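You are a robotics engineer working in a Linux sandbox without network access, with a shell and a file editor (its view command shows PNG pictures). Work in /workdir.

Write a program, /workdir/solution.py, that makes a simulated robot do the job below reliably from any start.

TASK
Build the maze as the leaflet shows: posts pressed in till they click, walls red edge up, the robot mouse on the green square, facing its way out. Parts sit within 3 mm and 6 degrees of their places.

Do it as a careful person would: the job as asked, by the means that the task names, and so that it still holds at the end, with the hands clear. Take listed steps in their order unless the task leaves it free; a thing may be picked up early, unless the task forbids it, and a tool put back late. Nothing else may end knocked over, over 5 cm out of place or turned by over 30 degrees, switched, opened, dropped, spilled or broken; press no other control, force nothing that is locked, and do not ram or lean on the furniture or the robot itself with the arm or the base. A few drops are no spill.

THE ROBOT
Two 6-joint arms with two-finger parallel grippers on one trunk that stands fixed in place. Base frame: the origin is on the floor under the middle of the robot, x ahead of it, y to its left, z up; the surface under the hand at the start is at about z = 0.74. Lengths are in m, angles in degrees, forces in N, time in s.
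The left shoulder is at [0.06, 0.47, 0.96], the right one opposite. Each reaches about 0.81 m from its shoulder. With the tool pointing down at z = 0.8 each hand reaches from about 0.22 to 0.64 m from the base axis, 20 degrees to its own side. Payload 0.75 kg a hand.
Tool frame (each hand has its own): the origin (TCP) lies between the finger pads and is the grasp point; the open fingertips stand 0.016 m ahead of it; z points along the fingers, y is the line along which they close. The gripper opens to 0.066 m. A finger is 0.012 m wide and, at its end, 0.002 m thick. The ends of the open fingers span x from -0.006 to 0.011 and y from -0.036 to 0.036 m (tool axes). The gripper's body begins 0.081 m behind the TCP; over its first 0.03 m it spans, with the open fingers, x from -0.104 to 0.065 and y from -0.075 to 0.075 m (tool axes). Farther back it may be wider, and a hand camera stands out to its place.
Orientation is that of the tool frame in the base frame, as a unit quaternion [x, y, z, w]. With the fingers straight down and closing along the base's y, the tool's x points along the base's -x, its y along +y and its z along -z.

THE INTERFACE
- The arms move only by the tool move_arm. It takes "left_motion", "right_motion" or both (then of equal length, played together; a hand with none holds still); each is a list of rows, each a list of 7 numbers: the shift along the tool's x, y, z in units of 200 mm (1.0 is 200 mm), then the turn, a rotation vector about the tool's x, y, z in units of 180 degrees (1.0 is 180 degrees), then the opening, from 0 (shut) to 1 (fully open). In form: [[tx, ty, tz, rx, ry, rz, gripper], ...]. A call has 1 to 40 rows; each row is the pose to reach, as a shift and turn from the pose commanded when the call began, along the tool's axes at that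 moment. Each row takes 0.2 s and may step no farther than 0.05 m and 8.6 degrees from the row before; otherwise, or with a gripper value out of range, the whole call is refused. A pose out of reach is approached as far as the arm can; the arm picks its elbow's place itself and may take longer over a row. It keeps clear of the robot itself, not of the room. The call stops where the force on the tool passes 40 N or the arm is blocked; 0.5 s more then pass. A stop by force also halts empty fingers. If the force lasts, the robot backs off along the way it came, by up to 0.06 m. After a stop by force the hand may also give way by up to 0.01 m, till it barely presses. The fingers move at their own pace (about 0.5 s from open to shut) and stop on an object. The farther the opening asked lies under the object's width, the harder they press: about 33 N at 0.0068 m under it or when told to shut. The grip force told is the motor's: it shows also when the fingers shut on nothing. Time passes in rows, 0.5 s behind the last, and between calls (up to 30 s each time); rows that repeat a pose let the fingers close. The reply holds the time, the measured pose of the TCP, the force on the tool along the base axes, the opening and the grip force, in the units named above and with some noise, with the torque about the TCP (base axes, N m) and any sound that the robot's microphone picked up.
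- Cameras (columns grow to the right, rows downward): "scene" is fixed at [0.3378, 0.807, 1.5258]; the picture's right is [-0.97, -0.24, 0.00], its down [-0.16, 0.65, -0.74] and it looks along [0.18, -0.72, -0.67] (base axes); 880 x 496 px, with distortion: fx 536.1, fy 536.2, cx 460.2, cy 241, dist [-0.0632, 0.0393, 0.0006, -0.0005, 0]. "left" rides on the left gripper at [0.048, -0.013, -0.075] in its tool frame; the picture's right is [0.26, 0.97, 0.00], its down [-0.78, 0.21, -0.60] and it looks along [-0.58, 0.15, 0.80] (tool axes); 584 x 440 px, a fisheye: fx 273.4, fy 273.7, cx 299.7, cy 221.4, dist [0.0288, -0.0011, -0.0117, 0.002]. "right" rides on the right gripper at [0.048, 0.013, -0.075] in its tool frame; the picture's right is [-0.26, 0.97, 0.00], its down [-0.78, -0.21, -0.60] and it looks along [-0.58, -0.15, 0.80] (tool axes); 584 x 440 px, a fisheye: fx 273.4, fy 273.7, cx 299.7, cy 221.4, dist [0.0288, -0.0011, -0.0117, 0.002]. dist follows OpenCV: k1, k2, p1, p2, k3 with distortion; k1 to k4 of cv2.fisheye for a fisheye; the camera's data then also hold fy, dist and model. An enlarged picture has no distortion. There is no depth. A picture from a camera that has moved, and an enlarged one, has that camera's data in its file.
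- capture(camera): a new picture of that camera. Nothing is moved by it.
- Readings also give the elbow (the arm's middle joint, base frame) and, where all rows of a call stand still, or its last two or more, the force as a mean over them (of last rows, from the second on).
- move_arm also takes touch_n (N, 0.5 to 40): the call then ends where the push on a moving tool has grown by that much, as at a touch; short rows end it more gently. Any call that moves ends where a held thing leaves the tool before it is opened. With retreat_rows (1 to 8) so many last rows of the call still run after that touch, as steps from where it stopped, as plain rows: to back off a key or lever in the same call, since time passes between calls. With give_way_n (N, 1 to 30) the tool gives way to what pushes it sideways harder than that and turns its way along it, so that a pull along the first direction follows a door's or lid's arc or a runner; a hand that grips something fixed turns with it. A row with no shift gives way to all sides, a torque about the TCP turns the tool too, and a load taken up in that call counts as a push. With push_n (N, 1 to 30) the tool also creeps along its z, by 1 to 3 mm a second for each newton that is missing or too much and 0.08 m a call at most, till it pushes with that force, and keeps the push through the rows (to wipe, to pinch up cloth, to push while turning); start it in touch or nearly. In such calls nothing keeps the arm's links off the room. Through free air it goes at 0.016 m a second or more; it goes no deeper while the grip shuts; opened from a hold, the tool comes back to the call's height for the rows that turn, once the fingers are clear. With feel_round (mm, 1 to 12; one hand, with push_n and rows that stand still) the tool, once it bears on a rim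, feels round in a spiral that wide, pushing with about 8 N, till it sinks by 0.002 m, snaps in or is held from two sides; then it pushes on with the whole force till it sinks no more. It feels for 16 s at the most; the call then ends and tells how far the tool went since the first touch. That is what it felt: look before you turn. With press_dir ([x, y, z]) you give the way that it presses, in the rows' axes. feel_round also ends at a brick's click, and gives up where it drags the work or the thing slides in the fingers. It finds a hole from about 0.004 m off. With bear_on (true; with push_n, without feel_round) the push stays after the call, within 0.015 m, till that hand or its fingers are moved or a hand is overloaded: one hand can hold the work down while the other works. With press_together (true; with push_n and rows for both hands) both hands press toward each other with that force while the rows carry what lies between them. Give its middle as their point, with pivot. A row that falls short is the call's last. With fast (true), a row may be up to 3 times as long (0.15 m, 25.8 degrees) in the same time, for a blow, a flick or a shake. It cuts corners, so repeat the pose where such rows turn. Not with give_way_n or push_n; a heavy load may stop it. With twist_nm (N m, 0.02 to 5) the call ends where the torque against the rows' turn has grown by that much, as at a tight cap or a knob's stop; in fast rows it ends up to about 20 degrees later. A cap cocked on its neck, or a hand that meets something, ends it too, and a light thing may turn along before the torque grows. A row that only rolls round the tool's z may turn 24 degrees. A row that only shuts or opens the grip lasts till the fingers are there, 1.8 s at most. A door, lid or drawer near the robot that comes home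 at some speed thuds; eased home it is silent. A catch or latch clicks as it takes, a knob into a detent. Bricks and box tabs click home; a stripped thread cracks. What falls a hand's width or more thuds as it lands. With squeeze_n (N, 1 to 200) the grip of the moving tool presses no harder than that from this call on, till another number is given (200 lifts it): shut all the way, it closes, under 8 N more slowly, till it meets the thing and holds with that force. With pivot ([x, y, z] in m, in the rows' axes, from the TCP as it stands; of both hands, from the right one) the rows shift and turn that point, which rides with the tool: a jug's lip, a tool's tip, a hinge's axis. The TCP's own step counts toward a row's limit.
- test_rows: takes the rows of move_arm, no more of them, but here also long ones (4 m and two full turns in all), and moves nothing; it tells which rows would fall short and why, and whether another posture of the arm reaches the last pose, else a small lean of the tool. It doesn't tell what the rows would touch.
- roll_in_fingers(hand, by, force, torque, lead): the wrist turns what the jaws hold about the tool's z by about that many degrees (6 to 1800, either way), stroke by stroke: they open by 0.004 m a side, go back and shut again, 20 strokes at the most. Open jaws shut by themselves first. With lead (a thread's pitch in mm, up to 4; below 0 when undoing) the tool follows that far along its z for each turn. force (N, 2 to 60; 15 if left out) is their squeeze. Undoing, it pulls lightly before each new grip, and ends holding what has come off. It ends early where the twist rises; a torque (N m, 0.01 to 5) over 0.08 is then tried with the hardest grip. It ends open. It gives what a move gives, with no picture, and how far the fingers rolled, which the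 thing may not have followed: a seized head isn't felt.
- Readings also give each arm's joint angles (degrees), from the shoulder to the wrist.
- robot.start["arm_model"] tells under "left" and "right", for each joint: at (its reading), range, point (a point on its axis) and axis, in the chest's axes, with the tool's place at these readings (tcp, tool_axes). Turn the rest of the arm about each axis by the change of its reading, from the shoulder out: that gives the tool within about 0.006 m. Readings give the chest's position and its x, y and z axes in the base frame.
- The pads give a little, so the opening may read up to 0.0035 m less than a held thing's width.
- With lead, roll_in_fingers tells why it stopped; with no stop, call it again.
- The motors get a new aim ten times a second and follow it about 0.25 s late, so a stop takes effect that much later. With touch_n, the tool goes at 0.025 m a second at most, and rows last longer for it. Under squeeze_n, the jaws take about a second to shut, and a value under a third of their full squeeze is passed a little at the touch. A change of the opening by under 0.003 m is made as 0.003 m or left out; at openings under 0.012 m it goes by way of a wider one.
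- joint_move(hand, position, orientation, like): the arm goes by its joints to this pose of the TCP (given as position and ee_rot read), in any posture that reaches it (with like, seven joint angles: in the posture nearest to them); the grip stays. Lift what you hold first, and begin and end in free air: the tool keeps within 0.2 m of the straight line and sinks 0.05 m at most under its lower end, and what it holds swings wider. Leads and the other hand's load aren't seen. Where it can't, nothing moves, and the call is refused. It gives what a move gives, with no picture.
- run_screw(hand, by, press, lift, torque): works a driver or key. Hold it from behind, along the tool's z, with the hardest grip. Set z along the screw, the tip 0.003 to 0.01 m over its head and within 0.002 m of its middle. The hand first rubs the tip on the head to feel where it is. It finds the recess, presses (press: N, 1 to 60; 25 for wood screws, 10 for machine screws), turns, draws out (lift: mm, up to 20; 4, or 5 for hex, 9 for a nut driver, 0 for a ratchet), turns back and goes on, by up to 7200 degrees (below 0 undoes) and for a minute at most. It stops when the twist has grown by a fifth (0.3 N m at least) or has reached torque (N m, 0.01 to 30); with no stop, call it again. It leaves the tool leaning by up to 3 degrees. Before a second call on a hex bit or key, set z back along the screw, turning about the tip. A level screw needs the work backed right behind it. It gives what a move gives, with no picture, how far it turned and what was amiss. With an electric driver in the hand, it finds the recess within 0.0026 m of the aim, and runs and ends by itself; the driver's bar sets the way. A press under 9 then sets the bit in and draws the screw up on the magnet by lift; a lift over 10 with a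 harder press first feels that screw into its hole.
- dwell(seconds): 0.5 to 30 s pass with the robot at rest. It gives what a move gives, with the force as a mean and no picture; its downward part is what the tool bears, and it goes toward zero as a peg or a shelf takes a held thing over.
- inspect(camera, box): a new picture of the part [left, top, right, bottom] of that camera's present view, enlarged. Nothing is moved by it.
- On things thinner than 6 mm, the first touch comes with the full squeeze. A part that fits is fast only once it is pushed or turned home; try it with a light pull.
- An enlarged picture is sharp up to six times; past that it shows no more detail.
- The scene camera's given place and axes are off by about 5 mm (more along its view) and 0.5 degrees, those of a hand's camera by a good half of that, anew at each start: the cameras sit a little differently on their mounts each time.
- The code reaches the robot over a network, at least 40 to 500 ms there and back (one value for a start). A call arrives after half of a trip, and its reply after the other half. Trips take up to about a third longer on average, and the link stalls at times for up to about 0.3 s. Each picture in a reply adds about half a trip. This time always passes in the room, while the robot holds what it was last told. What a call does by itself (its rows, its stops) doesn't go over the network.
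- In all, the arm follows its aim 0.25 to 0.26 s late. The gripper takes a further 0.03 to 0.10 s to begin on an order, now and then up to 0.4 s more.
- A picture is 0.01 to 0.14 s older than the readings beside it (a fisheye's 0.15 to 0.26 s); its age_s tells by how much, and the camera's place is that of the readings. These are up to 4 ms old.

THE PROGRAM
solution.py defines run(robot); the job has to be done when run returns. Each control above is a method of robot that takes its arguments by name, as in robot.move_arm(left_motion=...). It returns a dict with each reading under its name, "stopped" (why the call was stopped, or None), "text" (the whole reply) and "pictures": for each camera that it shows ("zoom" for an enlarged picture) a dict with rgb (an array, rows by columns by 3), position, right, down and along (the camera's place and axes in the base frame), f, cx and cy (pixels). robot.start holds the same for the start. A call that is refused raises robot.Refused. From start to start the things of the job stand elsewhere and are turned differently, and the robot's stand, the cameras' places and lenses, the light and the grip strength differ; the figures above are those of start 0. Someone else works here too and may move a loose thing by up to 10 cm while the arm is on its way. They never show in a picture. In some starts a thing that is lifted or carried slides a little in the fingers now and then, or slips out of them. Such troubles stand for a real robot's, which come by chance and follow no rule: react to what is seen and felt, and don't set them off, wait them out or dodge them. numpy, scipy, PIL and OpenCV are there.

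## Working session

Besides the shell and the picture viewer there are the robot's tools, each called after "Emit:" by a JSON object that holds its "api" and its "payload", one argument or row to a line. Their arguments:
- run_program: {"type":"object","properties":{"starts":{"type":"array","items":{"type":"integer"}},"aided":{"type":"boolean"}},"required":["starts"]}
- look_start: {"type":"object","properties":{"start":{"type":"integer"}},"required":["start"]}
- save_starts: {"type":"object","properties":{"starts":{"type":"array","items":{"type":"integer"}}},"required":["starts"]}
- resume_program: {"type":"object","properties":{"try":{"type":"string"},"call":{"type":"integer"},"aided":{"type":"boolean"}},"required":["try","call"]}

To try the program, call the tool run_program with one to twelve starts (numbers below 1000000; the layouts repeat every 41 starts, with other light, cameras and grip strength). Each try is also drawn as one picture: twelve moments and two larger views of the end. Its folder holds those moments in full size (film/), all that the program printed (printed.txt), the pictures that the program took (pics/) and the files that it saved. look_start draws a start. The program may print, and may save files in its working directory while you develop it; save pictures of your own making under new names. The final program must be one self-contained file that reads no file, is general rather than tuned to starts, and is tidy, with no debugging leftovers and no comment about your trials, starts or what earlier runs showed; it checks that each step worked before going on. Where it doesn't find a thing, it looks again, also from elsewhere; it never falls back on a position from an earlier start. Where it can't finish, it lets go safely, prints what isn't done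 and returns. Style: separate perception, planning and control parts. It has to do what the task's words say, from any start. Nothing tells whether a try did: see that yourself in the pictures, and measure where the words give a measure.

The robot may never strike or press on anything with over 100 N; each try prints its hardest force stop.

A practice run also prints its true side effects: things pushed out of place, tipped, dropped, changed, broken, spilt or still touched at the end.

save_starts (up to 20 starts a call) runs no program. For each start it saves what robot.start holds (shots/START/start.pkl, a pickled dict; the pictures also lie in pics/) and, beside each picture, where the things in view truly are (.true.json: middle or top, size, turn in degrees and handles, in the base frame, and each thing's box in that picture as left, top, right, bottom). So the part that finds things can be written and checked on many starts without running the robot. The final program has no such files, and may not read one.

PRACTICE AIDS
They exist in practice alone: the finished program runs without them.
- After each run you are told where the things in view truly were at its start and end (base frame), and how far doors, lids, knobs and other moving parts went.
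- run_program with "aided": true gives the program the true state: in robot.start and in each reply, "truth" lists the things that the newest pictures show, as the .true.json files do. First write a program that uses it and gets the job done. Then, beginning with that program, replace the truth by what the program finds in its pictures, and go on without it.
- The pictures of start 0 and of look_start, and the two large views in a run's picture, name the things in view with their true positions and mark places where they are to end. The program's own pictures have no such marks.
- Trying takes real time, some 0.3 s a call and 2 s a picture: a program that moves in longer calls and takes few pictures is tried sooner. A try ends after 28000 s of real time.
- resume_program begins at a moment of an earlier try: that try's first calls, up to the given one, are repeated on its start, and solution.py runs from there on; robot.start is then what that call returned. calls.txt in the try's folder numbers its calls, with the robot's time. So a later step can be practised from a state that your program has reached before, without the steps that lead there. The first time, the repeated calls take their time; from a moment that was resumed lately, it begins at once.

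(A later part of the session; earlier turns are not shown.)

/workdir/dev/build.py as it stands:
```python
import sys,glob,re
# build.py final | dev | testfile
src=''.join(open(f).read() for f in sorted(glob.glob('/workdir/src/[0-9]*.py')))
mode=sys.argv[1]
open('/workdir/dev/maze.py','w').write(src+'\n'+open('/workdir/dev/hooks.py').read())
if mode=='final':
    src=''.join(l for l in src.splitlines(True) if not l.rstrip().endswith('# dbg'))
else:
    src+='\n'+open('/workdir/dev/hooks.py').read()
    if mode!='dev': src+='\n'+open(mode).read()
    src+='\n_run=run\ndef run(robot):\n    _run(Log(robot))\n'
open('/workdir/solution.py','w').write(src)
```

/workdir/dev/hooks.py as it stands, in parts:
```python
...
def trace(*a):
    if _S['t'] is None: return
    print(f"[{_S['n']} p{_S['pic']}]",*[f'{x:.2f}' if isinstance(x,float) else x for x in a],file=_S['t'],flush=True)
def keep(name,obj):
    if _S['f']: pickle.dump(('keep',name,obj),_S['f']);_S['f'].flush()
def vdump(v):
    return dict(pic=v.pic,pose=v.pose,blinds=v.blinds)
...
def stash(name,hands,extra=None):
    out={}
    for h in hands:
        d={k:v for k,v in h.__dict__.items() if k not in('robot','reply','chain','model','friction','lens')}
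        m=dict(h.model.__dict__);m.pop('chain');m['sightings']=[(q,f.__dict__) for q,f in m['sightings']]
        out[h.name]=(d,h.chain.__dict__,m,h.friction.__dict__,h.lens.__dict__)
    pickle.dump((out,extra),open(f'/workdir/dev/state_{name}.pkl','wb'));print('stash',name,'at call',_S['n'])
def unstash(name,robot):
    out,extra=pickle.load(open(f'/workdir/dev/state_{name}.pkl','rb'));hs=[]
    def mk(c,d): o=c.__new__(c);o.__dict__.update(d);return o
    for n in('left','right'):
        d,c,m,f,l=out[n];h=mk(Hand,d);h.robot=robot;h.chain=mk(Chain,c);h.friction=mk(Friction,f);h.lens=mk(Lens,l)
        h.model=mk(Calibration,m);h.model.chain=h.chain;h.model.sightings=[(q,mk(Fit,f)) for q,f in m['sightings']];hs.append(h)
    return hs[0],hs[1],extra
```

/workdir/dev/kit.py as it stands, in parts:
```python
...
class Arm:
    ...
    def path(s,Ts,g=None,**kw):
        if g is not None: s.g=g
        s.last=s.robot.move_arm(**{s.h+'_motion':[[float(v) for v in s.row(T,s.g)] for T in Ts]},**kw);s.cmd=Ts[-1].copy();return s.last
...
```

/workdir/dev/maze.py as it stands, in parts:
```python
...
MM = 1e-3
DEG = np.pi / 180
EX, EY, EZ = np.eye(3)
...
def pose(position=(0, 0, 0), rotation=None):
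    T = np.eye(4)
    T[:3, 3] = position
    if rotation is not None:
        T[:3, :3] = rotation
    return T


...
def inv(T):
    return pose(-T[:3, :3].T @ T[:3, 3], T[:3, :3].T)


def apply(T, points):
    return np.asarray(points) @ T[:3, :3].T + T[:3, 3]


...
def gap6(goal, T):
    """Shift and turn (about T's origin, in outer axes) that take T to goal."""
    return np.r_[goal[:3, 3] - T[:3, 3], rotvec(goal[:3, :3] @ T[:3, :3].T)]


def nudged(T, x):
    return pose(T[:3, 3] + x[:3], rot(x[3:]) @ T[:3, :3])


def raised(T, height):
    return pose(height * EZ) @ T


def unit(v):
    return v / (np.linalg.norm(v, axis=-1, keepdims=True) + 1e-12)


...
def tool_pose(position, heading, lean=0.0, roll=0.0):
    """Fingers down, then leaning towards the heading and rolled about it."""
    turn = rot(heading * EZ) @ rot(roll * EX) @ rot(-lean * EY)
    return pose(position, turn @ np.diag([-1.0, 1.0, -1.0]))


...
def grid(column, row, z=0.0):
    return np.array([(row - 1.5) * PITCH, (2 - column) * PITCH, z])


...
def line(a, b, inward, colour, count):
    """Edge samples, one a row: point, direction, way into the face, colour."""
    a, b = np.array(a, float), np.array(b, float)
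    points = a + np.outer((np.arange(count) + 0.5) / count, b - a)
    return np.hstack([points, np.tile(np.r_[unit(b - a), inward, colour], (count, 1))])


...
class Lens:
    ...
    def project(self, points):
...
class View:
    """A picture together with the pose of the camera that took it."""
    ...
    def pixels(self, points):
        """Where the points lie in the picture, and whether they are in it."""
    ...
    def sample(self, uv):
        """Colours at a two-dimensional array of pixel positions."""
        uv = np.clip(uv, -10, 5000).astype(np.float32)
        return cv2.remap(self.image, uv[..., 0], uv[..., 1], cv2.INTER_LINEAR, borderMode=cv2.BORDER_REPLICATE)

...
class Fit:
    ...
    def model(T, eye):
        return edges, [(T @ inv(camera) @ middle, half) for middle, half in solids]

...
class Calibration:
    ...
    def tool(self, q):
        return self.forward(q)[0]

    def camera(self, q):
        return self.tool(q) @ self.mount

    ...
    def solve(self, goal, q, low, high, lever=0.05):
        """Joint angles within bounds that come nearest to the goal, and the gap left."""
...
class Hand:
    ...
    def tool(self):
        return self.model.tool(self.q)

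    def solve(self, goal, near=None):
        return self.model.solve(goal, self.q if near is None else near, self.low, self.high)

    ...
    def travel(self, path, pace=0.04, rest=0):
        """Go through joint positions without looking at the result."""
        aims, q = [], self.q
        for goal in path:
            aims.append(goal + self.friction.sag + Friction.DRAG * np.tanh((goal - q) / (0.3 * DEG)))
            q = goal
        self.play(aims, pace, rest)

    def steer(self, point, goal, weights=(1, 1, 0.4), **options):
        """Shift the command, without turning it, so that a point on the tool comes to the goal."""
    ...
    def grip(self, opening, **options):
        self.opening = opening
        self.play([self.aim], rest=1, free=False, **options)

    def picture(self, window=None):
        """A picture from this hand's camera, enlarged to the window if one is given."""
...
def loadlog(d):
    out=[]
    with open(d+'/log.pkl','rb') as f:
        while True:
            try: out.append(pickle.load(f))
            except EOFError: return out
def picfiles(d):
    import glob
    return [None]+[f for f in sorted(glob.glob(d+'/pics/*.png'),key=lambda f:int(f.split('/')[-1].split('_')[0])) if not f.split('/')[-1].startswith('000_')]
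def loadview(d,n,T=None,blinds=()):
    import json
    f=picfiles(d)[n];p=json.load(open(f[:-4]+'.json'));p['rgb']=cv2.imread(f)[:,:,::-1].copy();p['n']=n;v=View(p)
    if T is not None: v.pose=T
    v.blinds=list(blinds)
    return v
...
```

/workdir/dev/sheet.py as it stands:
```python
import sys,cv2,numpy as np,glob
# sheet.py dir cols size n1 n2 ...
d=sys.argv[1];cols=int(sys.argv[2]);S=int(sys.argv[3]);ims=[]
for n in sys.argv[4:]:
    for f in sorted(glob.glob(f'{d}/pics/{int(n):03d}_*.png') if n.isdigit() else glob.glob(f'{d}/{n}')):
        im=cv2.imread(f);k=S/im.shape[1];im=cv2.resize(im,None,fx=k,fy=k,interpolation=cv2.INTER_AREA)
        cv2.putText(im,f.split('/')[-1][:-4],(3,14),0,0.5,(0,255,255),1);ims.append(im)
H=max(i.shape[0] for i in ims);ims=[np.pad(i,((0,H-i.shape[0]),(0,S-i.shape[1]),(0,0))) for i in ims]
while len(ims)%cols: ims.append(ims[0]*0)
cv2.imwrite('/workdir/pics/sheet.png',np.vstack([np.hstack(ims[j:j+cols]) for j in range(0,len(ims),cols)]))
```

Emit:
{"api": "run_program", "payload": {
  "starts": [0],
  "aided": true
}}

```text
start 0: the program ran to its end; ended at 68 s after 64 calls; force stops 0; side effects: none; picture: runs/019_start0/film.png
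truly, at the start (base frame, m): maze wall middle [0.344, -0.26, 0.76], turned -89.0 degrees; maze wall middle [0.395, -0.229, 0.76], turned -70.0 degrees; maze wall middle [0.472, -0.284, 0.76], turned -82.0 degrees; maze wall middle [0.537, -0.32, 0.76], turned -111.0 degrees; maze wall middle [0.61, -0.316, 0.76], turned -99.0 degrees; maze wall middle [0.704, -0.334, 0.76], turned -105.0 degrees; goal beacon middle [0.645, 0.265, 0.77], turned 90.0 degrees; robot mouse middle [0.603, 0.413, 0.756], turned -50.0 degrees; maze post middle [0.455, 0.325, 0.768], turned -90.0 degrees; maze post middle [0.505, 0.325, 0.768], turned -90.0 degrees; maze post middle [0.555, 0.325, 0.768], turned -90.0 degrees; maze post middle [0.455, 0.275, 0.768], turned -90.0 degrees; maze post middle [0.505, 0.275, 0.768], turned -90.0 degrees; maze post middle [0.555, 0.275, 0.768], turned -90.0 degrees
truly, at the end (base frame, m): maze wall middle [0.344, -0.26, 0.76], turned -89.0 degrees; maze wall middle [0.395, -0.229, 0.76], turned -70.0 degrees; maze wall middle [0.472, -0.284, 0.76], turned -82.0 degrees; maze wall middle [0.537, -0.32, 0.76], turned -111.0 degrees; maze wall middle [0.61, -0.316, 0.76], turned -99.0 degrees; maze wall middle [0.704, -0.334, 0.76], turned -105.0 degrees; goal beacon middle [0.645, 0.265, 0.77], turned 90.0 degrees; robot mouse middle [0.603, 0.413, 0.756], turned -50.0 degrees; maze post middle [0.455, 0.325, 0.768], turned -90.0 degrees; maze post middle [0.505, 0.325, 0.768], turned -90.0 degrees; maze post middle [0.555, 0.325, 0.768], turned -90.0 degrees; maze post middle [0.455, 0.275, 0.768], turned -90.0 degrees; maze post middle [0.505, 0.275, 0.768], turned -90.0 degrees; maze post middle [0.555, 0.275, 0.768], turned -90.0 degrees
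stash cal0 at call 64
```

```bash
cd /workdir; grep calib runs/019_start0/trace.txt; tail -3 runs/019_start0/calls.txt; cat > dev/e4.py <<'EOF'
def W(h,p): return apply(h.model.base,p)
def look_pose(h,target,offset):
    # camera looks at target from offset
    d=-unit(np.array(offset,float));best=None
    for lean in np.arange(-20,100,5):
      for hd in np.arange(-180,180,10):
        T=tool_pose((0,0,0),hd*DEG,lean*DEG);C=T@h.model.mount
        if C[:3,2]@d<0.99: continue
        T[:3,3]=target+offset-C[:3,3]
        q,g=h.solve(T);c=np.linalg.norm(g[:3])*100+np.linalg.norm(g[3:])+0.01*np.abs(q-h.q).sum()+5*(1-C[:3,2]@d)
        if best is None or c<best[0]: best=(c,q,T,hd,lean)
    trace('look',best[0],best[3:]);return best[1]
def zoom(h,p,half=50):
    v=View.__new__(View);v.lens=h.lens;v.pose=h.model.camera(h.q);uv=h.lens.project(apply(inv(v.pose),np.array([p])))[0]
    uv=np.clip(uv,half,np.array([584,440])-half)
    return h.picture((uv[0]-half,uv[1]-half,uv[0]+half,uv[1]+half))
def line_to(h,T,step=0.02,pace=0.04,rest=0):
    A=h.tool;g=gap6(T,A);n=max(1,int(np.ceil(max(np.linalg.norm(g[:3])/step,np.linalg.norm(g[3:])/0.2))));q=h.q;path=[]
    for k in range(1,n+1): q=h.solve(nudged(A,g*k/n),q)[0];path.append(q)
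    h.travel(path,pace,rest)
def hover(h,pt,goal,tol=0.6*MM,n=6,zt=2*MM):
    for k in range(n):
        e=apply(h.tool,pt)-goal;trace(' hov',e/MM)
        if np.hypot(*e[:2])<tol and abs(e[2])<zt: return
        h.steer(pt,goal)
def posts(robot): return [t for t in robot.truth if t['name']=='maze post']
EOF
cp dev/e4.py dev/util.py; cat dev/common.py dev/util.py > dev/e4.py; cat >> dev/e4.py <<'EOF'
def run(robot):
    L,R,truth=unstash('cal0',robot)
    P=W(L,[0.555,0.275,0.792]);trace('post top',P/MM)
    T=tool_pose(P-12*MM*EZ,-45*DEG,25*DEG)
    L.opening=36*MM
    L.travel([L.solve(raised(T,0.08))[0]],rest=1)
    line_to(L,raised(T,0.03),rest=2)
    L.picture();zoom(L,P)
    hover(L,np.zeros(3),T[:3,3]+0.025*EZ)
    L.steer(np.zeros(3),T[:3,3]+0.012*EZ)
    L.steer(np.zeros(3),T[:3,3])
    hover(L,np.zeros(3),T[:3,3])
    zoom(L,P,70)
    L.grip(0);trace('grip',L.width/MM,L.reply['left_finger_force'],gap6(T,L.tool)[:3]/MM,gap6(T,L.tool)[3:]/DEG)
    zoom(L,P,70)
    for k in range(3):
        L.steer(np.zeros(3),T[:3,3]+(k+1)*6*MM*EZ);trace('lift',(L.tool[:3,3]-T[:3,3])/MM,L.force,L.width/MM)
    line_to(L,raised(T,0.08),rest=1)
    T=tool_pose(grid(1,1,0.10),-45*DEG,25*DEG);line_to(L,T,rest=2)
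    zoom(L,L.tool[:3,3]-0.01*EZ,70)
    trace([ (t['centre'],t['yaw'],t['tilt']) for t in posts(robot)])
    R.travel([look_pose(R,T[:3,3],np.array([-0.05,-0.2,0.05]))],rest=3)
    R.picture();zoom(R,L.tool[:3,3]-0.015*EZ,45);zoom(R,L.tool[:3,3]-0.03*L.tool[:3,2],120)
    stash('post0',(L,R),truth)
EOF
python3 dev/build.py dev/e4.py
```

```text
[32 p19] calib [ 0.01  0.31 -0.04  0.36 -3.36  0.85] [-0.02 -0.96 -0.4 ] [-0.13  0.19  0.13] [569.26  -3.25 750.21] [-0.23  0.24 -0.13]
[63 p38] calib [ 0.01 -0.02  0.18  0.09  0.1   0.65] [-1.55 -1.02 -5.99] [-0.14 -0.01  0.02] [558.52   0.68 752.47] [0.11 0.12 0.06]
62 65.0 s capture
63 65.2 s inspect
64 67.6 s move_arm
```

Emit:
{"api": "resume_program", "payload": {
  "try": "runs/019_start0",
  "call": 64,
  "aided": true
}}

```text
start 0: the program ran to its end; ended at 94 s after 31 calls; force stops 0; side effects: none; picture: runs/020_start0/film.png
truly, at the start (base frame, m): maze wall middle [0.344, -0.26, 0.76], turned -89.0 degrees; maze wall middle [0.395, -0.229, 0.76], turned -70.0 degrees; maze wall middle [0.472, -0.284, 0.76], turned -82.0 degrees; maze wall middle [0.537, -0.32, 0.76], turned -111.0 degrees; maze wall middle [0.61, -0.316, 0.76], turned -99.0 degrees; maze wall middle [0.704, -0.334, 0.76], turned -105.0 degrees; goal beacon middle [0.645, 0.265, 0.77], turned 90.0 degrees; robot mouse middle [0.603, 0.413, 0.756], turned -50.0 degrees; maze post middle [0.455, 0.325, 0.768], turned -90.0 degrees; maze post middle [0.505, 0.325, 0.768], turned -90.0 degrees; maze post middle [0.555, 0.325, 0.768], turned -90.0 degrees; maze post middle [0.455, 0.275, 0.768], turned -90.0 degrees; maze post middle [0.505, 0.275, 0.768], turned -90.0 degrees; maze post middle [0.555, 0.275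, 0.768], turned -90.0 degrees
truly, at the end (base frame, m): maze wall middle [0.344, -0.26, 0.76], turned -89.0 degrees; maze wall middle [0.395, -0.229, 0.76], turned -70.0 degrees; maze wall middle [0.537, -0.32, 0.76], turned -111.0 degrees; maze wall middle [0.61, -0.316, 0.76], turned -99.0 degrees; maze wall middle [0.704, -0.334, 0.76], turned -105.0 degrees; goal beacon middle [0.645, 0.265, 0.77], turned 90.0 degrees; robot mouse middle [0.603, 0.413, 0.756], turned -50.0 degrees; maze post middle [0.455, 0.325, 0.768], turned -90.0 degrees; maze post middle [0.505, 0.325, 0.768], turned -90.0 degrees; maze post middle [0.555, 0.325, 0.768], turned -90.0 degrees; maze post middle [0.455, 0.275, 0.768], turned -90.0 degrees; maze post middle [0.504, 0.275, 0.768], turned -89.0 degrees; maze post middle [0.631, 0.232, 0.747], turned 87.0 degrees; leaflet middle [0.85, 0.022, 0.873], turned -93.0 degrees
stash post0 at call 31
```

```bash
cd /workdir; cat runs/020_start0/trace.txt | cut -c1-400; ls runs/020_start0/pics | grep png | tail -12; python3 dev/sheet.py runs/020_start0 4 400 'pics/0[6-9]*.png'
```

```text
[0 p0] post top [-15.08 278.05  42.86]
[4 p2]  hov [-1.21  0.61  6.03]
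[5 p2]  hov [-0.94  1.31 -1.43]
[6 p2]  hov [-1.69  0.58 -2.31]
[7 p2]  hov [-1.6   0.67 -1.57]
[8 p2]  hov [ 0.01  1.07 -2.63]
[9 p2]  hov [-1.46  1.24 -1.37]
[12 p2]  hov [3.28 1.4  4.24]
[13 p2]  hov [4.01 0.97 3.74]
[14 p2]  hov [4.14 0.76 3.4 ]
[15 p2]  hov [4.05 0.85 3.3 ]
[16 p2]  hov [3.71 0.86 3.42]
[17 p2]  hov [3.83 0.94 3.46]
[20 p3] grip 0.00 25.90 [3.54 0.01 3.21] [ 0.13  0.19 -0.43]
[22 p4] lift [-5.96  1.96  2.71] [-1.  -0.4 -5.1] 0.00
[23 p4] lift [-3.21  1.35  8.99] [-1.3  0.1 -5.1] 0.00
[24 p4] lift [-2.55  0.87 15.7 ] [-0.8 -0.5 -5.1] 0.00
[27 p5] [([0.455, 0.325, 0.768], -90.0, 0), ([0.505, 0.325, 0.768], -90.0, 0), ([0.555, 0.325, 0.768], -90.0, 0), ([0.455, 0.275, 0.768], -90.0, 0), ([0.504, 0.275, 0.768], -89.0, 0), ([0.631, 0.232, 0.747], 87.0, 90)]
[27 p5] look 0.06 (np.int64(80), np.int64(40))
079_left.png
080_zoom.png
097_zoom.png
099_zoom.png
106_zoom.png
109_right.png
110_zoom.png
111_zoom.png
```

View /workdir/pics/sheet.png

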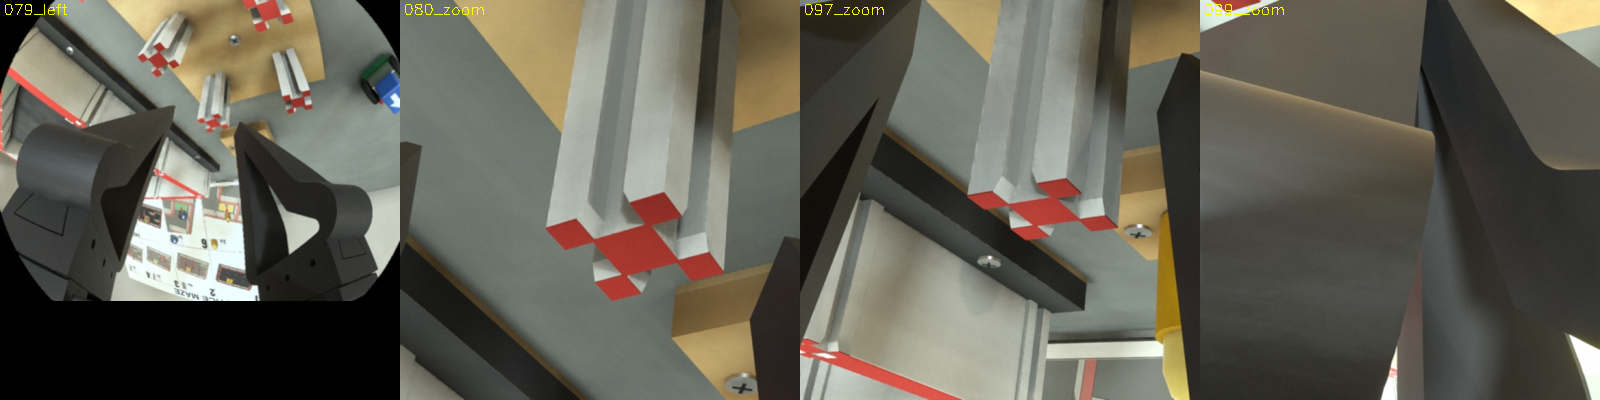

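```bash
cd /workdir; python3 dev/sheet.py runs/020_start0 3 530 109 110 111; python3 - <<'EOF'
import sys;sys.path.insert(0,'dev')
from maze import *
lg=loadlog('runs/020_start0')
for i,(n,kw,d) in enumerate(lg):
    if n=='move_arm' and i<26: print(i,d['left_position'],d['left_force'],d['left_wrist_torque'],d['left_grip_width'],[(t['centre'],t['yaw'],t['tilt']) for t in d['truth'] if t['name']=='maze post'][-1:],np.array(kw['left_motion'][-1][:3])*200)
EOF
```

```text
1 [0.5448, 0.2776, 0.8504] [-8.9, 2.4, 1.8] [0.04, 0.14, 0.0] 0.036 [([0.555, 0.275, 0.768], -90.0, 0)] [-128.59  113.21  159.04]
2 [0.5439, 0.2763, 0.8099] [1.6, -0.7, 4.3] [0.06, 0.12, 0.04] 0.036 [([0.555, 0.275, 0.768], -90.0, 0)] [20.35 -5.43 42.67]
5 [0.5434, 0.2762, 0.8028] [1.9, -1.1, 3.4] [0.0, 0.12, 0.0] 0.036 [([0.555, 0.275, 0.768], -90.0, 0)] [ 1.66 -1.72  7.35]
6 [0.5426, 0.2756, 0.802] [-9.0, 2.0, 2.0] [-0.04, -0.06, 0.01] 0.036 [([0.555, 0.275, 0.768], -90.0, 0)] [-5.53  2.85 -2.95]
7 [0.5427, 0.2758, 0.8028] [-7.8, 3.1, 0.1] [-0.09, -0.13, -0.03] 0.036 [([0.555, 0.275, 0.768], -90.0, 0)] [-1.87  0.56 -2.07]
8 [0.5443, 0.276, 0.8017] [-3.9, 1.6, 3.1] [0.02, 0.13, -0.02] 0.036 [([0.555, 0.275, 0.768], -90.0, 0)] [5.98 3.41 3.51]
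9 [0.5428, 0.2765, 0.8031] [-3.8, 1.2, -2.7] [-0.07, -0.06, 0.03] 0.036 [([0.555, 0.275, 0.768], -90.0, 0)] [-9.62 -2.66 -8.8 ]
10 [0.5429, 0.2763, 0.8033] [-3.6, 1.5, -2.6] [-0.04, -0.1, -0.05] 0.036 [([0.555, 0.275, 0.768], -90.0, 0)] [-0.35  0.2   0.09]
11 [0.5441, 0.2755, 0.7898] [3.1, -1.0, 2.8] [0.01, 0.11, -0.02] 0.036 [([0.555, 0.275, 0.768], -90.0, 0)] [17.76  2.21 21.4 ]
12 [0.5477, 0.2756, 0.7835] [-3.3, 1.7, 9.3] [-0.03, 0.26, -0.04] 0.0359 [([0.555, 0.275, 0.768], -90.0, 0)] [ 0.73 -4.55 11.56]
13 [0.5484, 0.2751, 0.783] [-0.9, 1.3, 8.0] [-0.04, 0.36, 0.01] 0.0359 [([0.555, 0.275, 0.768], -90.0, 0)] [ 1.88 -0.63  1.32]
14 [0.5485, 0.275, 0.7827] [-5.3, 3.7, 6.8] [-0.09, 0.07, 0.04] 0.0359 [([0.555, 0.275, 0.768], -90.0, 0)] [-3.85  1.96 -1.63]
15 [0.5484, 0.2751, 0.7826] [8.2, -1.1, 4.1] [-0.02, 0.3, -0.05] 0.0359 [([0.555, 0.275, 0.768], -90.0, 0)] [ 2.59 -2.07 -2.63]
16 [0.5481, 0.2751, 0.7827] [10.3, -1.0, 2.6] [-0.01, 0.27, -0.11] 0.0359 [([0.555, 0.275, 0.768], -90.0, 0)] [ 0.08 -0.39 -1.05]
17 [0.5482, 0.2751, 0.7827] [8.0, -1.6, 5.5] [-0.01, 0.34, 0.0] 0.0359 [([0.555, 0.275, 0.768], -90.0, 0)] [ 2.75 -1.09  3.36]
18 [0.5482, 0.2748, 0.7827] [10.4, -2.6, 6.1] [-0.07, 0.39, 0.04] 0.0357 [([0.555, 0.275, 0.768], -90.0, 0)] [ 2.05 -0.64  1.61]
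20 [0.5408, 0.2741, 0.7762] [2.2, -0.7, 2.4] [-0.04, -0.05, 0.1] 0.0 [([0.631, 0.232, 0.747], 87.0, 90)] [0. 0. 0.]
22 [0.5383, 0.2767, 0.7824] [-1.0, -0.4, -5.1] [-0.04, -0.07, 0.03] 0.0 [([0.631, 0.232, 0.747], 87.0, 90)] [-12.86   8.5  -20.71]
23 [0.541, 0.2763, 0.7886] [-1.3, 0.1, -5.1] [-0.03, -0.11, -0.01] 0.0 [([0.631, 0.232, 0.747], 87.0, 90)] [-4.96 -0.9  -5.54]
24 [0.5417, 0.276, 0.7953] [-0.8, -0.5, -5.1] [-0.01, -0.11, -0.01] 0.0 [([0.631, 0.232, 0.747], 87.0, 90)] [-2.59  2.2  -6.63]
25 [0.5418, 0.2775, 0.8563] [-0.7, 0.1, -6.2] [-0.04, -0.06, -0.03] 0.0 [([0.631, 0.232, 0.747], 87.0, 90)] [-23.72  -4.24 -57.41]
```

View /workdir/pics/sheet.png

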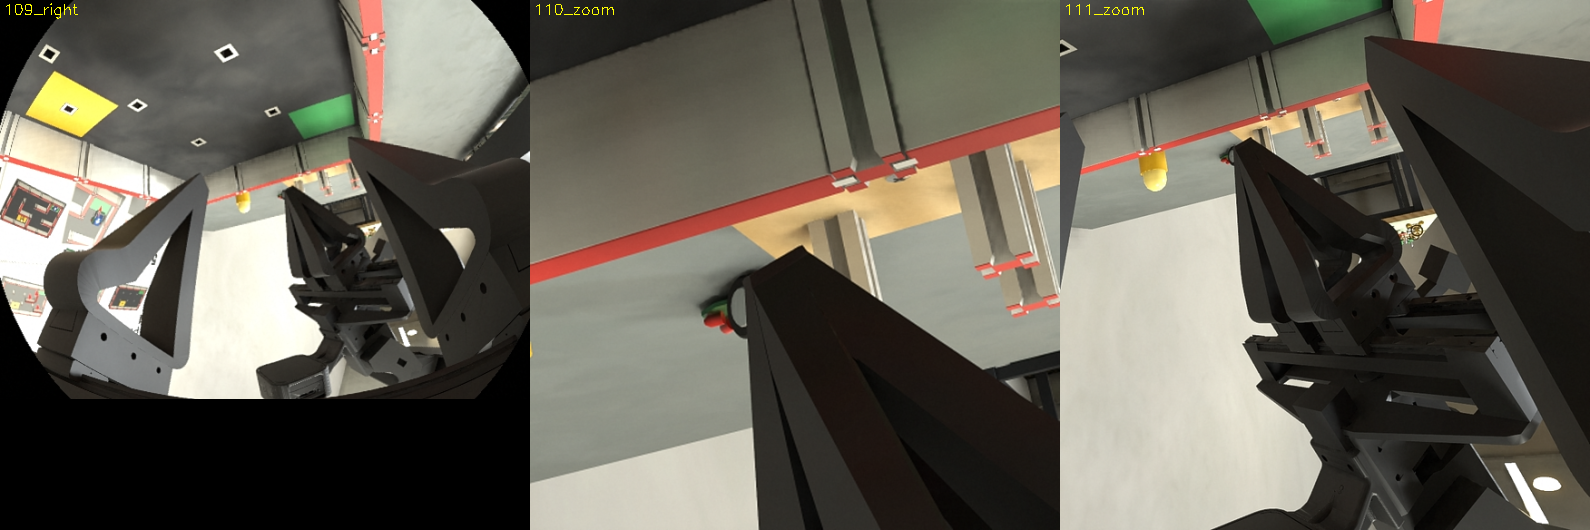

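```bash
cd /workdir; cat dev/common.py dev/util.py > dev/e5.py; cat >> dev/e5.py <<'EOF'
def run(robot):
    L,R,truth=unstash('cal0',robot)
    P=np.array([-0.13,0.14,0.19])
    L.opening=40*MM
    L.travel([L.solve(tool_pose(P,0,0))[0]],rest=1)
    T=tool_pose((0,0,0),90*DEG,85*DEG);T[:3,3]=P+[0,-0.3,0.035]-(T@R.model.mount)[:3,3]
    q,g=R.solve(T);trace(g,q/DEG)
    R.travel([q],rest=3)
    R.picture()
    q0=L.q.copy()
    for a in np.arange(-150,151,25):
        q=q0.copy();q[5]=a*DEG
        L.travel([q],rest=3)
        v=zoom(R,L.tool[:3,3]+0.055*EZ,100)
        keep('view',(vdump(v),L.tool,L.width))
EOF
python3 dev/build.py dev/e5.py
```

```text
(no output)
```

Emit:
{"api": "resume_program", "payload": {
  "try": "runs/019_start0",
  "call": 64
}}

```text
start 0: the program ran to its end; ended at 104 s after 29 calls; force stops 0; side effects: none; picture: runs/021_start0/film.png
truly, at the start (base frame, m): maze wall middle [0.344, -0.26, 0.76], turned -89.0 degrees; maze wall middle [0.395, -0.229, 0.76], turned -70.0 degrees; maze wall middle [0.472, -0.284, 0.76], turned -82.0 degrees; maze wall middle [0.537, -0.32, 0.76], turned -111.0 degrees; maze wall middle [0.61, -0.316, 0.76], turned -99.0 degrees; maze wall middle [0.704, -0.334, 0.76], turned -105.0 degrees; goal beacon middle [0.645, 0.265, 0.77], turned 90.0 degrees; robot mouse middle [0.603, 0.413, 0.756], turned -50.0 degrees; maze post middle [0.455, 0.325, 0.768], turned -90.0 degrees; maze post middle [0.505, 0.325, 0.768], turned -90.0 degrees; maze post middle [0.555, 0.325, 0.768], turned -90.0 degrees; maze post middle [0.455, 0.275, 0.768], turned -90.0 degrees; maze post middle [0.505, 0.275, 0.768], turned -90.0 degrees; maze post middle [0.555, 0.275, 0.768], turned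 -90.0 degrees
truly, at the end (base frame, m): maze wall middle [0.344, -0.26, 0.76], turned -89.0 degrees; maze wall middle [0.395, -0.229, 0.76], turned -70.0 degrees; maze wall middle [0.537, -0.32, 0.76], turned -111.0 degrees; maze wall middle [0.61, -0.316, 0.76], turned -99.0 degrees; maze wall middle [0.704, -0.334, 0.76], turned -105.0 degrees; goal beacon middle [0.645, 0.265, 0.77], turned 90.0 degrees; robot mouse middle [0.603, 0.413, 0.756], turned -50.0 degrees; maze post middle [0.455, 0.325, 0.768], turned -90.0 degrees; maze post middle [0.505, 0.325, 0.768], turned -90.0 degrees; maze post middle [0.555, 0.325, 0.768], turned -90.0 degrees; maze post middle [0.455, 0.275, 0.768], turned -90.0 degrees; maze post middle [0.505, 0.275, 0.768], turned -90.0 degrees; maze post middle [0.555, 0.275, 0.768], turned -90.0 degrees; leaflet middle [0.85, 0.022, 0.873], turned -93.0 degrees
```

```bash
cd /workdir; python3 - <<'EOF'
import sys;sys.path.insert(0,'dev')
from maze import *
d='runs/021_start0'
lg=loadlog(d);pf=picfiles(d);print(len(pf))
ks=[x[2] for x in lg if x[0]=='keep']
off=len(pf)-1-ks[-1][0]['pic']
ims=[]
for vd,T,w in ks:
    v=loadview(d,vd['pic']+off,vd['pose'])
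    e=apply(inv(T),v.pose[:3,3]);az=np.arctan2(e[1],e[0]);print(e/MM,az/DEG)
    u=np.array([-np.sin(az),np.cos(az),0]);s=0.4*MM
    a,b=np.meshgrid(np.arange(-.09,.09,s),np.arange(-.13,.03,s))
    P=apply(T,a.reshape(-1,1)*u+b.reshape(-1,1)*EZ)
    uv,ins=v.pixels(P);im=(v.sample(uv.reshape(*a.shape,2))*ins.reshape(*a.shape,1))
    im=np.clip(255*(im/255)**0.7,0,255).astype(np.uint8)[:,:,::-1].copy()
    for k in range(-80,90,20): x=int((k*MM+.09)/s);cv2.line(im,(x,0),(x,400),(0,255,0) if k else (0,0,255),1)
    for k in range(-120,30,20): y=int((k*MM+.13)/s);cv2.line(im,(0,y),(450,y),(0,255,0) if k else (0,0,255),1)
    cv2.putText(im,'az %.0f'%(az/DEG),(5,390),0,0.6,(255,0,0),2);ims.append(im)
ims=ims[:12]
cv2.imwrite('pics/sheet.png',np.vstack([np.hstack(ims[i:i+4]) for i in (0,4,8)]))
EOF
```

```text
15
[ 53.64 293.05 -42.12] 79.62764916010612
[-69.11 288.77 -42.11] 103.45981871717913
[-189.08  231.65  -45.77] 129.2222118180624
[-267.4   130.94  -43.4 ] 153.91104375892428
[-297.76    6.07  -42.73] 178.83135114984555
[-272.98 -121.69  -44.64] -155.97343590586308
[-195.53 -223.83  -41.32] -131.1388895586526
[ -83.01 -286.46  -42.86] -106.15993338522244
[  45.01 -294.21  -41.09] -81.30113485975627
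[ 166.34 -248.45  -43.39] -56.19646200659044
[ 255.45 -154.29  -41.89] -31.132002680966348
[296.61 -32.66 -42.1 ] -6.284034946412284
[282.26  96.31 -41.54] 18.839783996600467
```

View /workdir/pics/sheet.png

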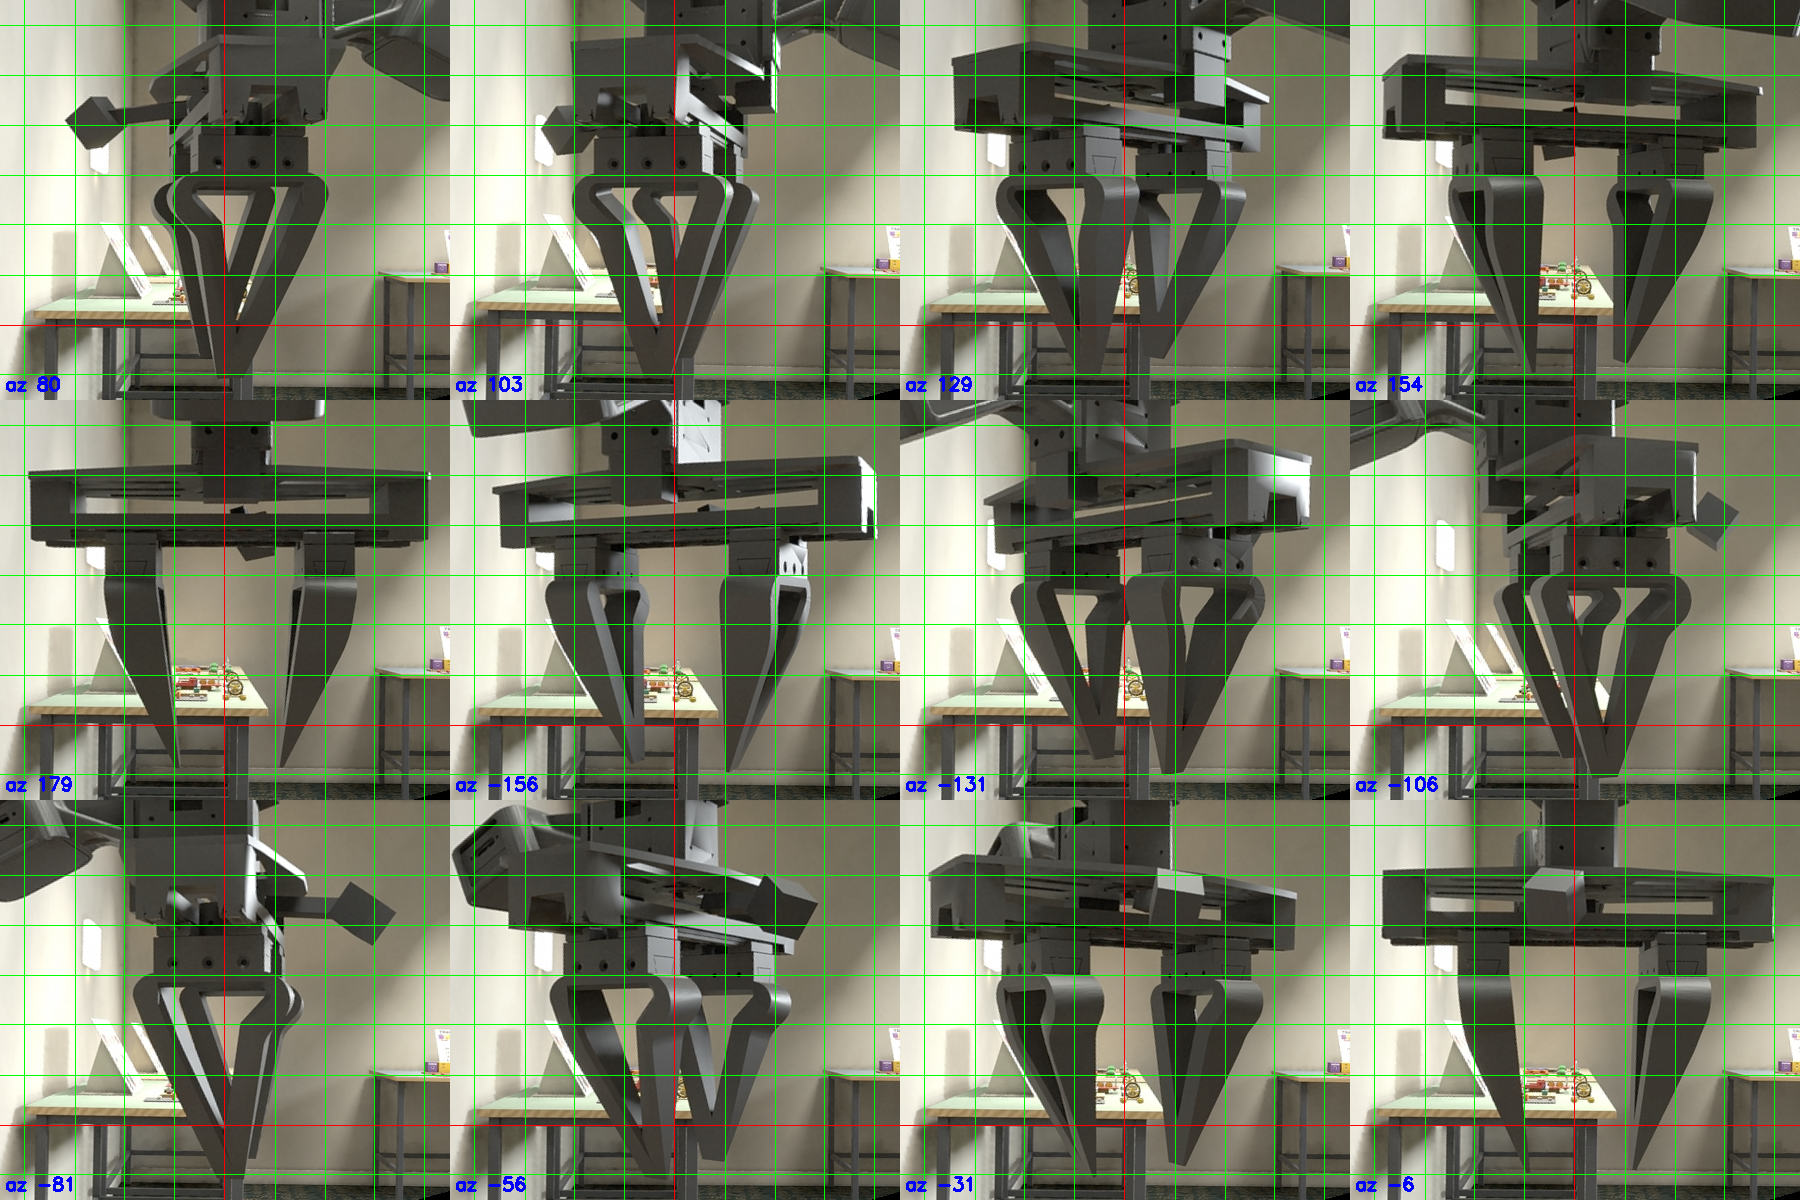

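```bash
cd /workdir; python3 - <<'EOF'
import sys;sys.path.insert(0,'dev')
from maze import *
d='runs/021_start0'
lg=loadlog(d);pf=picfiles(d)
ks=[x[2] for x in lg if x[0]=='keep']
off=len(pf)-1-ks[-1][0]['pic']
ims=[]
for i,u,o in[(0,EX,.022*EY),(1,EX,.022*EY),(8,EX,-.022*EY),(7,EX,-.022*EY),(4,EY,0*EX),(11,EY,0*EX)]:
    vd,T,w=ks[i]
    v=loadview(d,vd['pic']+off,vd['pose']);s=0.2*MM
    a,b=np.meshgrid(np.arange(-.06,.06,s),np.arange(-.09,.03,s))
    P=apply(T,o+a.reshape(-1,1)*u+b.reshape(-1,1)*EZ)
    uv,ins=v.pixels(P);im=(v.sample(uv.reshape(*a.shape,2))*ins.reshape(*a.shape,1))
    im=np.clip(255*(im/255)**0.6,0,255).astype(np.uint8)[:,:,::-1].copy()
    for k in range(-50,60,10): x=int((k*MM+.06)/s);cv2.line(im,(x,0),(x,600),(0,200,0) if k else (0,0,255),1)
    for k in range(-80,30,10): y=int((k*MM+.09)/s);cv2.line(im,(0,y),(600,y),(0,200,0) if k else (0,0,255),1)
    cv2.putText(im,'%d %s w%.1f'%(i,o*1000,w*1000),(5,590),0,0.6,(255,0,0),2);ims.append(im)
cv2.imwrite('pics/sheet.png',np.vstack([np.hstack(ims[i:i+3]) for i in (0,3)]))
EOF
```

```text
(no output)
```

View /workdir/pics/sheet.png

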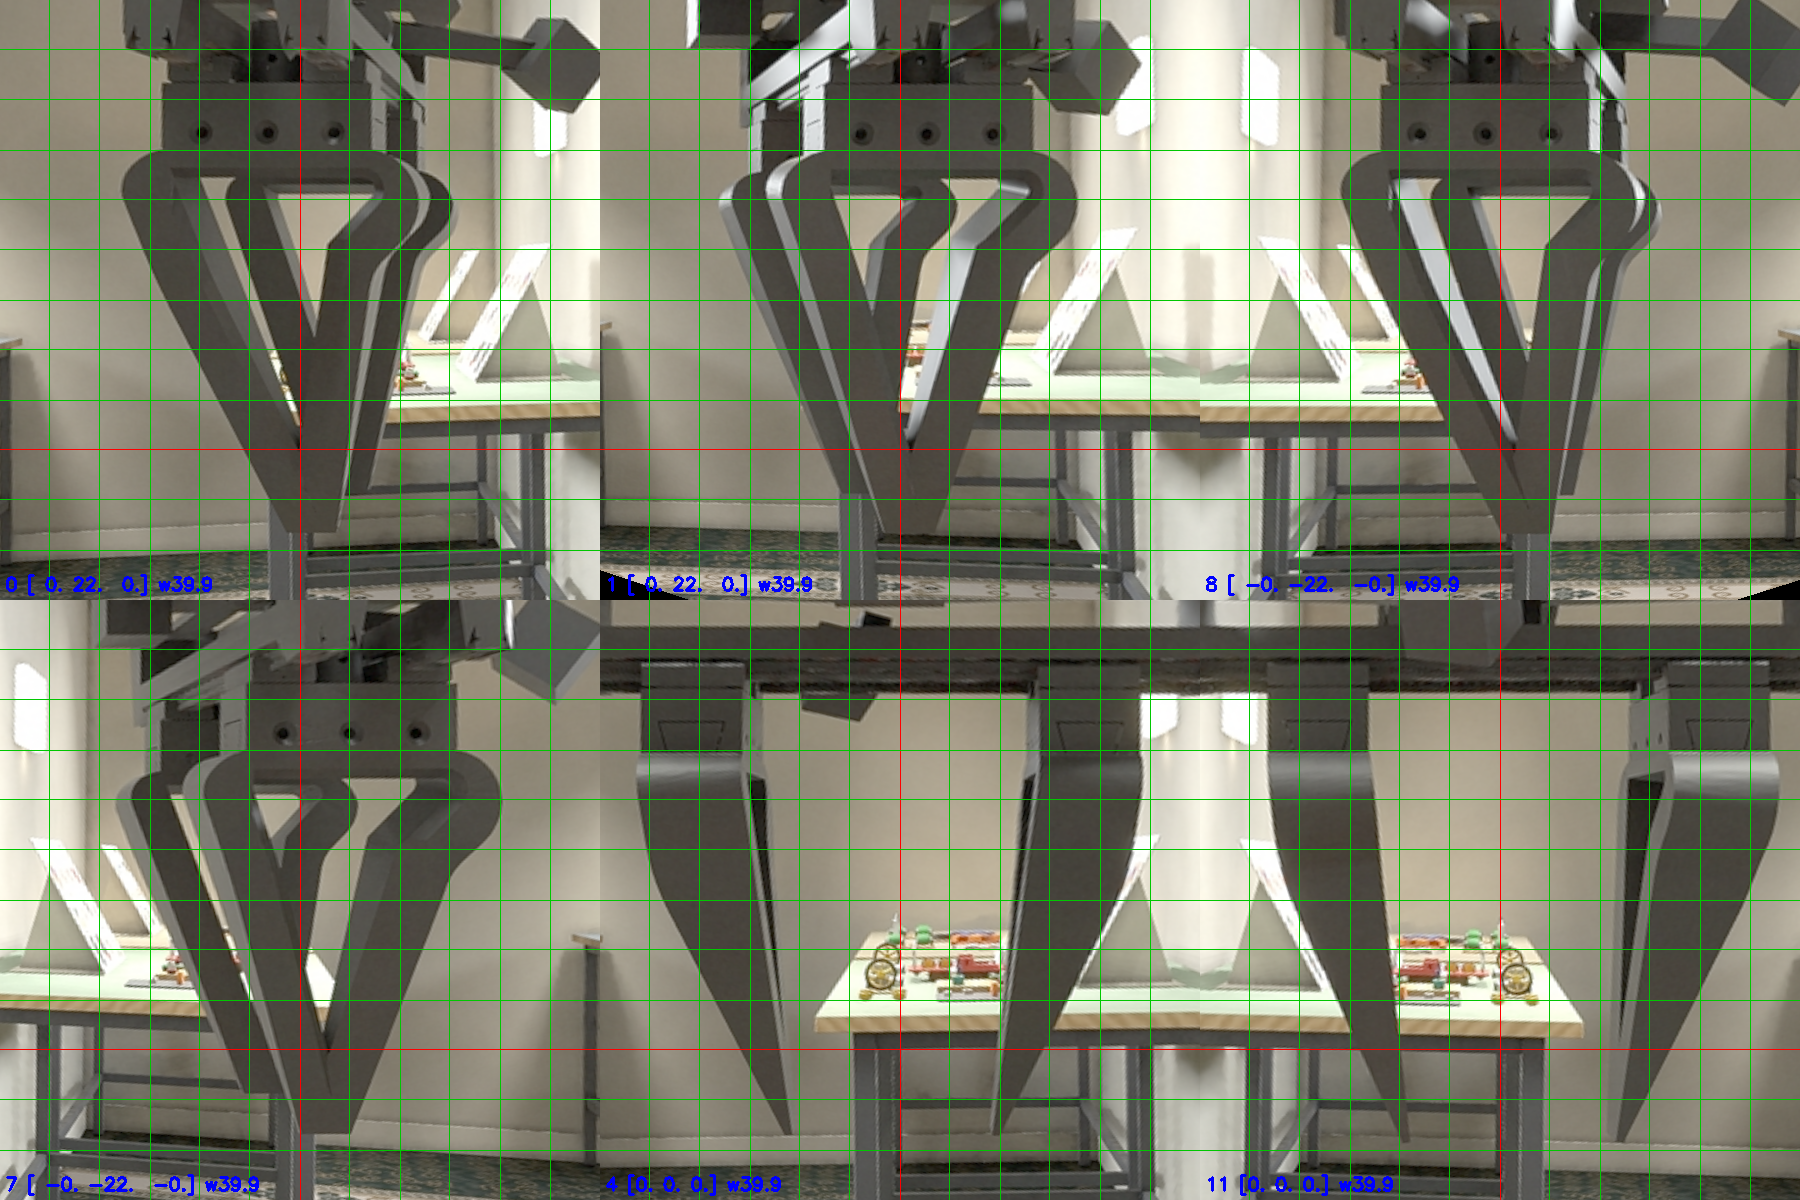

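```bash
cd /workdir; cat >> dev/util.py <<'EOF'
PINCH=np.array([3.2*MM,0,15.5*MM])
def pinch_pose(p,hd,ln,roll=0): return tool_pose(p,hd*DEG,ln*DEG,roll*DEG)@pose(-PINCH)
def near_truth(robot,name,h,p):
    c=[t for t in robot.truth if t['name']==name]
    if not c: return None
    t=min(c,key=lambda t:np.linalg.norm(W(h,t['centre'])-p));return (t['centre'],t['yaw'],t['tilt'])
def watch(h,target,hd,ln,dist=0.2,ang=12):
    T=tool_pose((0,0,0),hd*DEG,ln*DEG);d=T[:3,:3]@np.array([-np.sin(ang*DEG),0,np.cos(ang*DEG)])
    T[:3,3]=target-dist*d-(T@h.model.mount)[:3,3];q,g=h.solve(T);trace('watch',g[:3]/MM,g[3:]/DEG);h.travel([q],rest=3)
EOF
cat dev/common.py dev/util.py > dev/e4.py; cat >> dev/e4.py <<'EOF'
def run(robot):
    L,R,truth=unstash('cal0',robot)
    P=W(L,[0.555,0.275,0.792]);trace('post top',P/MM)
    G=P-12*MM*EZ;T=pinch_pose(G,-45,38)
    L.opening=32*MM
    L.travel([L.solve(raised(T,0.08))[0]],rest=1)
    line_to(L,raised(T,0.03),rest=2)
    hover(L,PINCH,G+0.02*EZ,1*MM)
    L.steer(PINCH,G+0.008*EZ)
    hover(L,PINCH,G,1*MM)
    zoom(L,P,70)
    L.grip(0);trace('grip',L.width/MM,L.reply['left_finger_force'],gap6(T,L.tool)[:3]/MM,gap6(T,L.tool)[3:]/DEG)
    zoom(L,P,70)
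    for k in range(3):
        L.steer(PINCH,G+(k+1)*6*MM*EZ);trace('lift',(apply(L.tool,PINCH)-G)/MM,L.force,L.width/MM,near_truth(robot,'maze post',L,G))
    line_to(L,raised(T,0.08),rest=1)
    G=grid(2,2,0.085);T=pinch_pose(G,-45,38);line_to(L,raised(T,0.02));line_to(L,T,rest=2)
    zoom(L,G-0.01*EZ,70)
    trace(near_truth(robot,'maze post',L,G),L.width/MM)
    watch(R,G-0.02*EZ,45,55)
    R.picture();zoom(R,G-0.015*EZ,50)
    trace(near_truth(robot,'maze post',L,G),L.width/MM)
    stash('post0',(L,R),truth)
EOF
python3 dev/build.py dev/e4.py
```

```text
(no output)
```

Emit:
{"api": "resume_program", "payload": {
  "try": "runs/019_start0",
  "call": 64,
  "aided": true
}}

```text
start 0: the program ran to its end; ended at 88 s after 18 calls; force stops 0; side effects: none; picture: runs/022_start0/film.png
truly, at the start (base frame, m): maze wall middle [0.344, -0.26, 0.76], turned -89.0 degrees; maze wall middle [0.395, -0.229, 0.76], turned -70.0 degrees; maze wall middle [0.472, -0.284, 0.76], turned -82.0 degrees; maze wall middle [0.537, -0.32, 0.76], turned -111.0 degrees; maze wall middle [0.61, -0.316, 0.76], turned -99.0 degrees; maze wall middle [0.704, -0.334, 0.76], turned -105.0 degrees; goal beacon middle [0.645, 0.265, 0.77], turned 90.0 degrees; robot mouse middle [0.603, 0.413, 0.756], turned -50.0 degrees; maze post middle [0.455, 0.325, 0.768], turned -90.0 degrees; maze post middle [0.505, 0.325, 0.768], turned -90.0 degrees; maze post middle [0.555, 0.325, 0.768], turned -90.0 degrees; maze post middle [0.455, 0.275, 0.768], turned -90.0 degrees; maze post middle [0.505, 0.275, 0.768], turned -90.0 degrees; maze post middle [0.555, 0.275, 0.768], turned -90.0 degrees
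truly, at the end (base frame, m): maze wall middle [0.344, -0.26, 0.76], turned -89.0 degrees; maze wall middle [0.395, -0.229, 0.76], turned -70.0 degrees; maze wall middle [0.472, -0.284, 0.76], turned -82.0 degrees; maze wall middle [0.537, -0.32, 0.76], turned -111.0 degrees; maze wall middle [0.61, -0.316, 0.76], turned -99.0 degrees; goal beacon middle [0.645, 0.265, 0.77], turned 90.0 degrees; robot mouse middle [0.603, 0.413, 0.756], turned -50.0 degrees; maze post middle [0.455, 0.325, 0.768], turned -90.0 degrees; maze post middle [0.505, 0.325, 0.768], turned -90.0 degrees; maze post middle [0.555, 0.325, 0.768], turned -90.0 degrees; maze post middle [0.455, 0.275, 0.768], turned -90.0 degrees; maze post middle [0.505, 0.275, 0.768], turned -90.0 degrees; maze post middle [0.603, 0.276, 0.764], turned -89.0 degrees; leaflet middle [0.85, 0.022, 0.873], turned -93.0 degrees
stash post0 at call 18
```

```bash
cd /workdir; cat > dev/show.sh <<'EOF'
#!/bin/bash
# show.sh RUNNUMBER NPICS [COLS SIZE]
d=$(ls -d /workdir/runs/$1_* | head -1)
cut -c1-260 $d/trace.txt | tail -${LINES_MAX:-70}
if [ "$2" -gt 0 ]; then python3 /workdir/dev/sheet.py $d ${3:-3} ${4:-500} $(ls $d/pics/*.png | xargs -n1 basename | cut -d_ -f1 | sort -n | tail -$2); fi
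EOF
chmod +x dev/show.sh; dev/show.sh 022 5
```

```text
[0 p0] post top [-15.08 278.05  42.86]
[2 p0]  hov [ 1.02  1.93 11.35]
[3 p0]  hov [-0.81 -0.27 -1.94]
[4 p0]  hov [-1.09 -0.33  5.53]
[5 p0]  hov [-0.16 -0.36 -0.76]
[7 p1] grip 0.00 25.40 [-0.93 -1.25  0.8 ] [-0.49 -1.01 -0.02]
[9 p2] lift [-0.37 -0.75  8.  ] [-0.2  0.9 -4.3] 0.00 ([0.603, 0.276, 0.764], -89.0, 180)
[10 p2] lift [ 0.32 -1.33 13.44] [ 0.3 -0.3 -4.4] 0.00 ([0.603, 0.276, 0.764], -89.0, 180)
[11 p2] lift [ 0.32 -0.59 18.95] [ 0.8  0.2 -5.6] 0.00 ([0.603, 0.276, 0.764], -89.0, 180)
[15 p3] ([0.603, 0.276, 0.764], -89.0, 180) 0.00
[15 p3] watch [-0.05  0.03 -0.02] [-0.18 -0.54 -0.72]
[18 p5] ([0.603, 0.276, 0.764], -89.0, 180) 0.00
```

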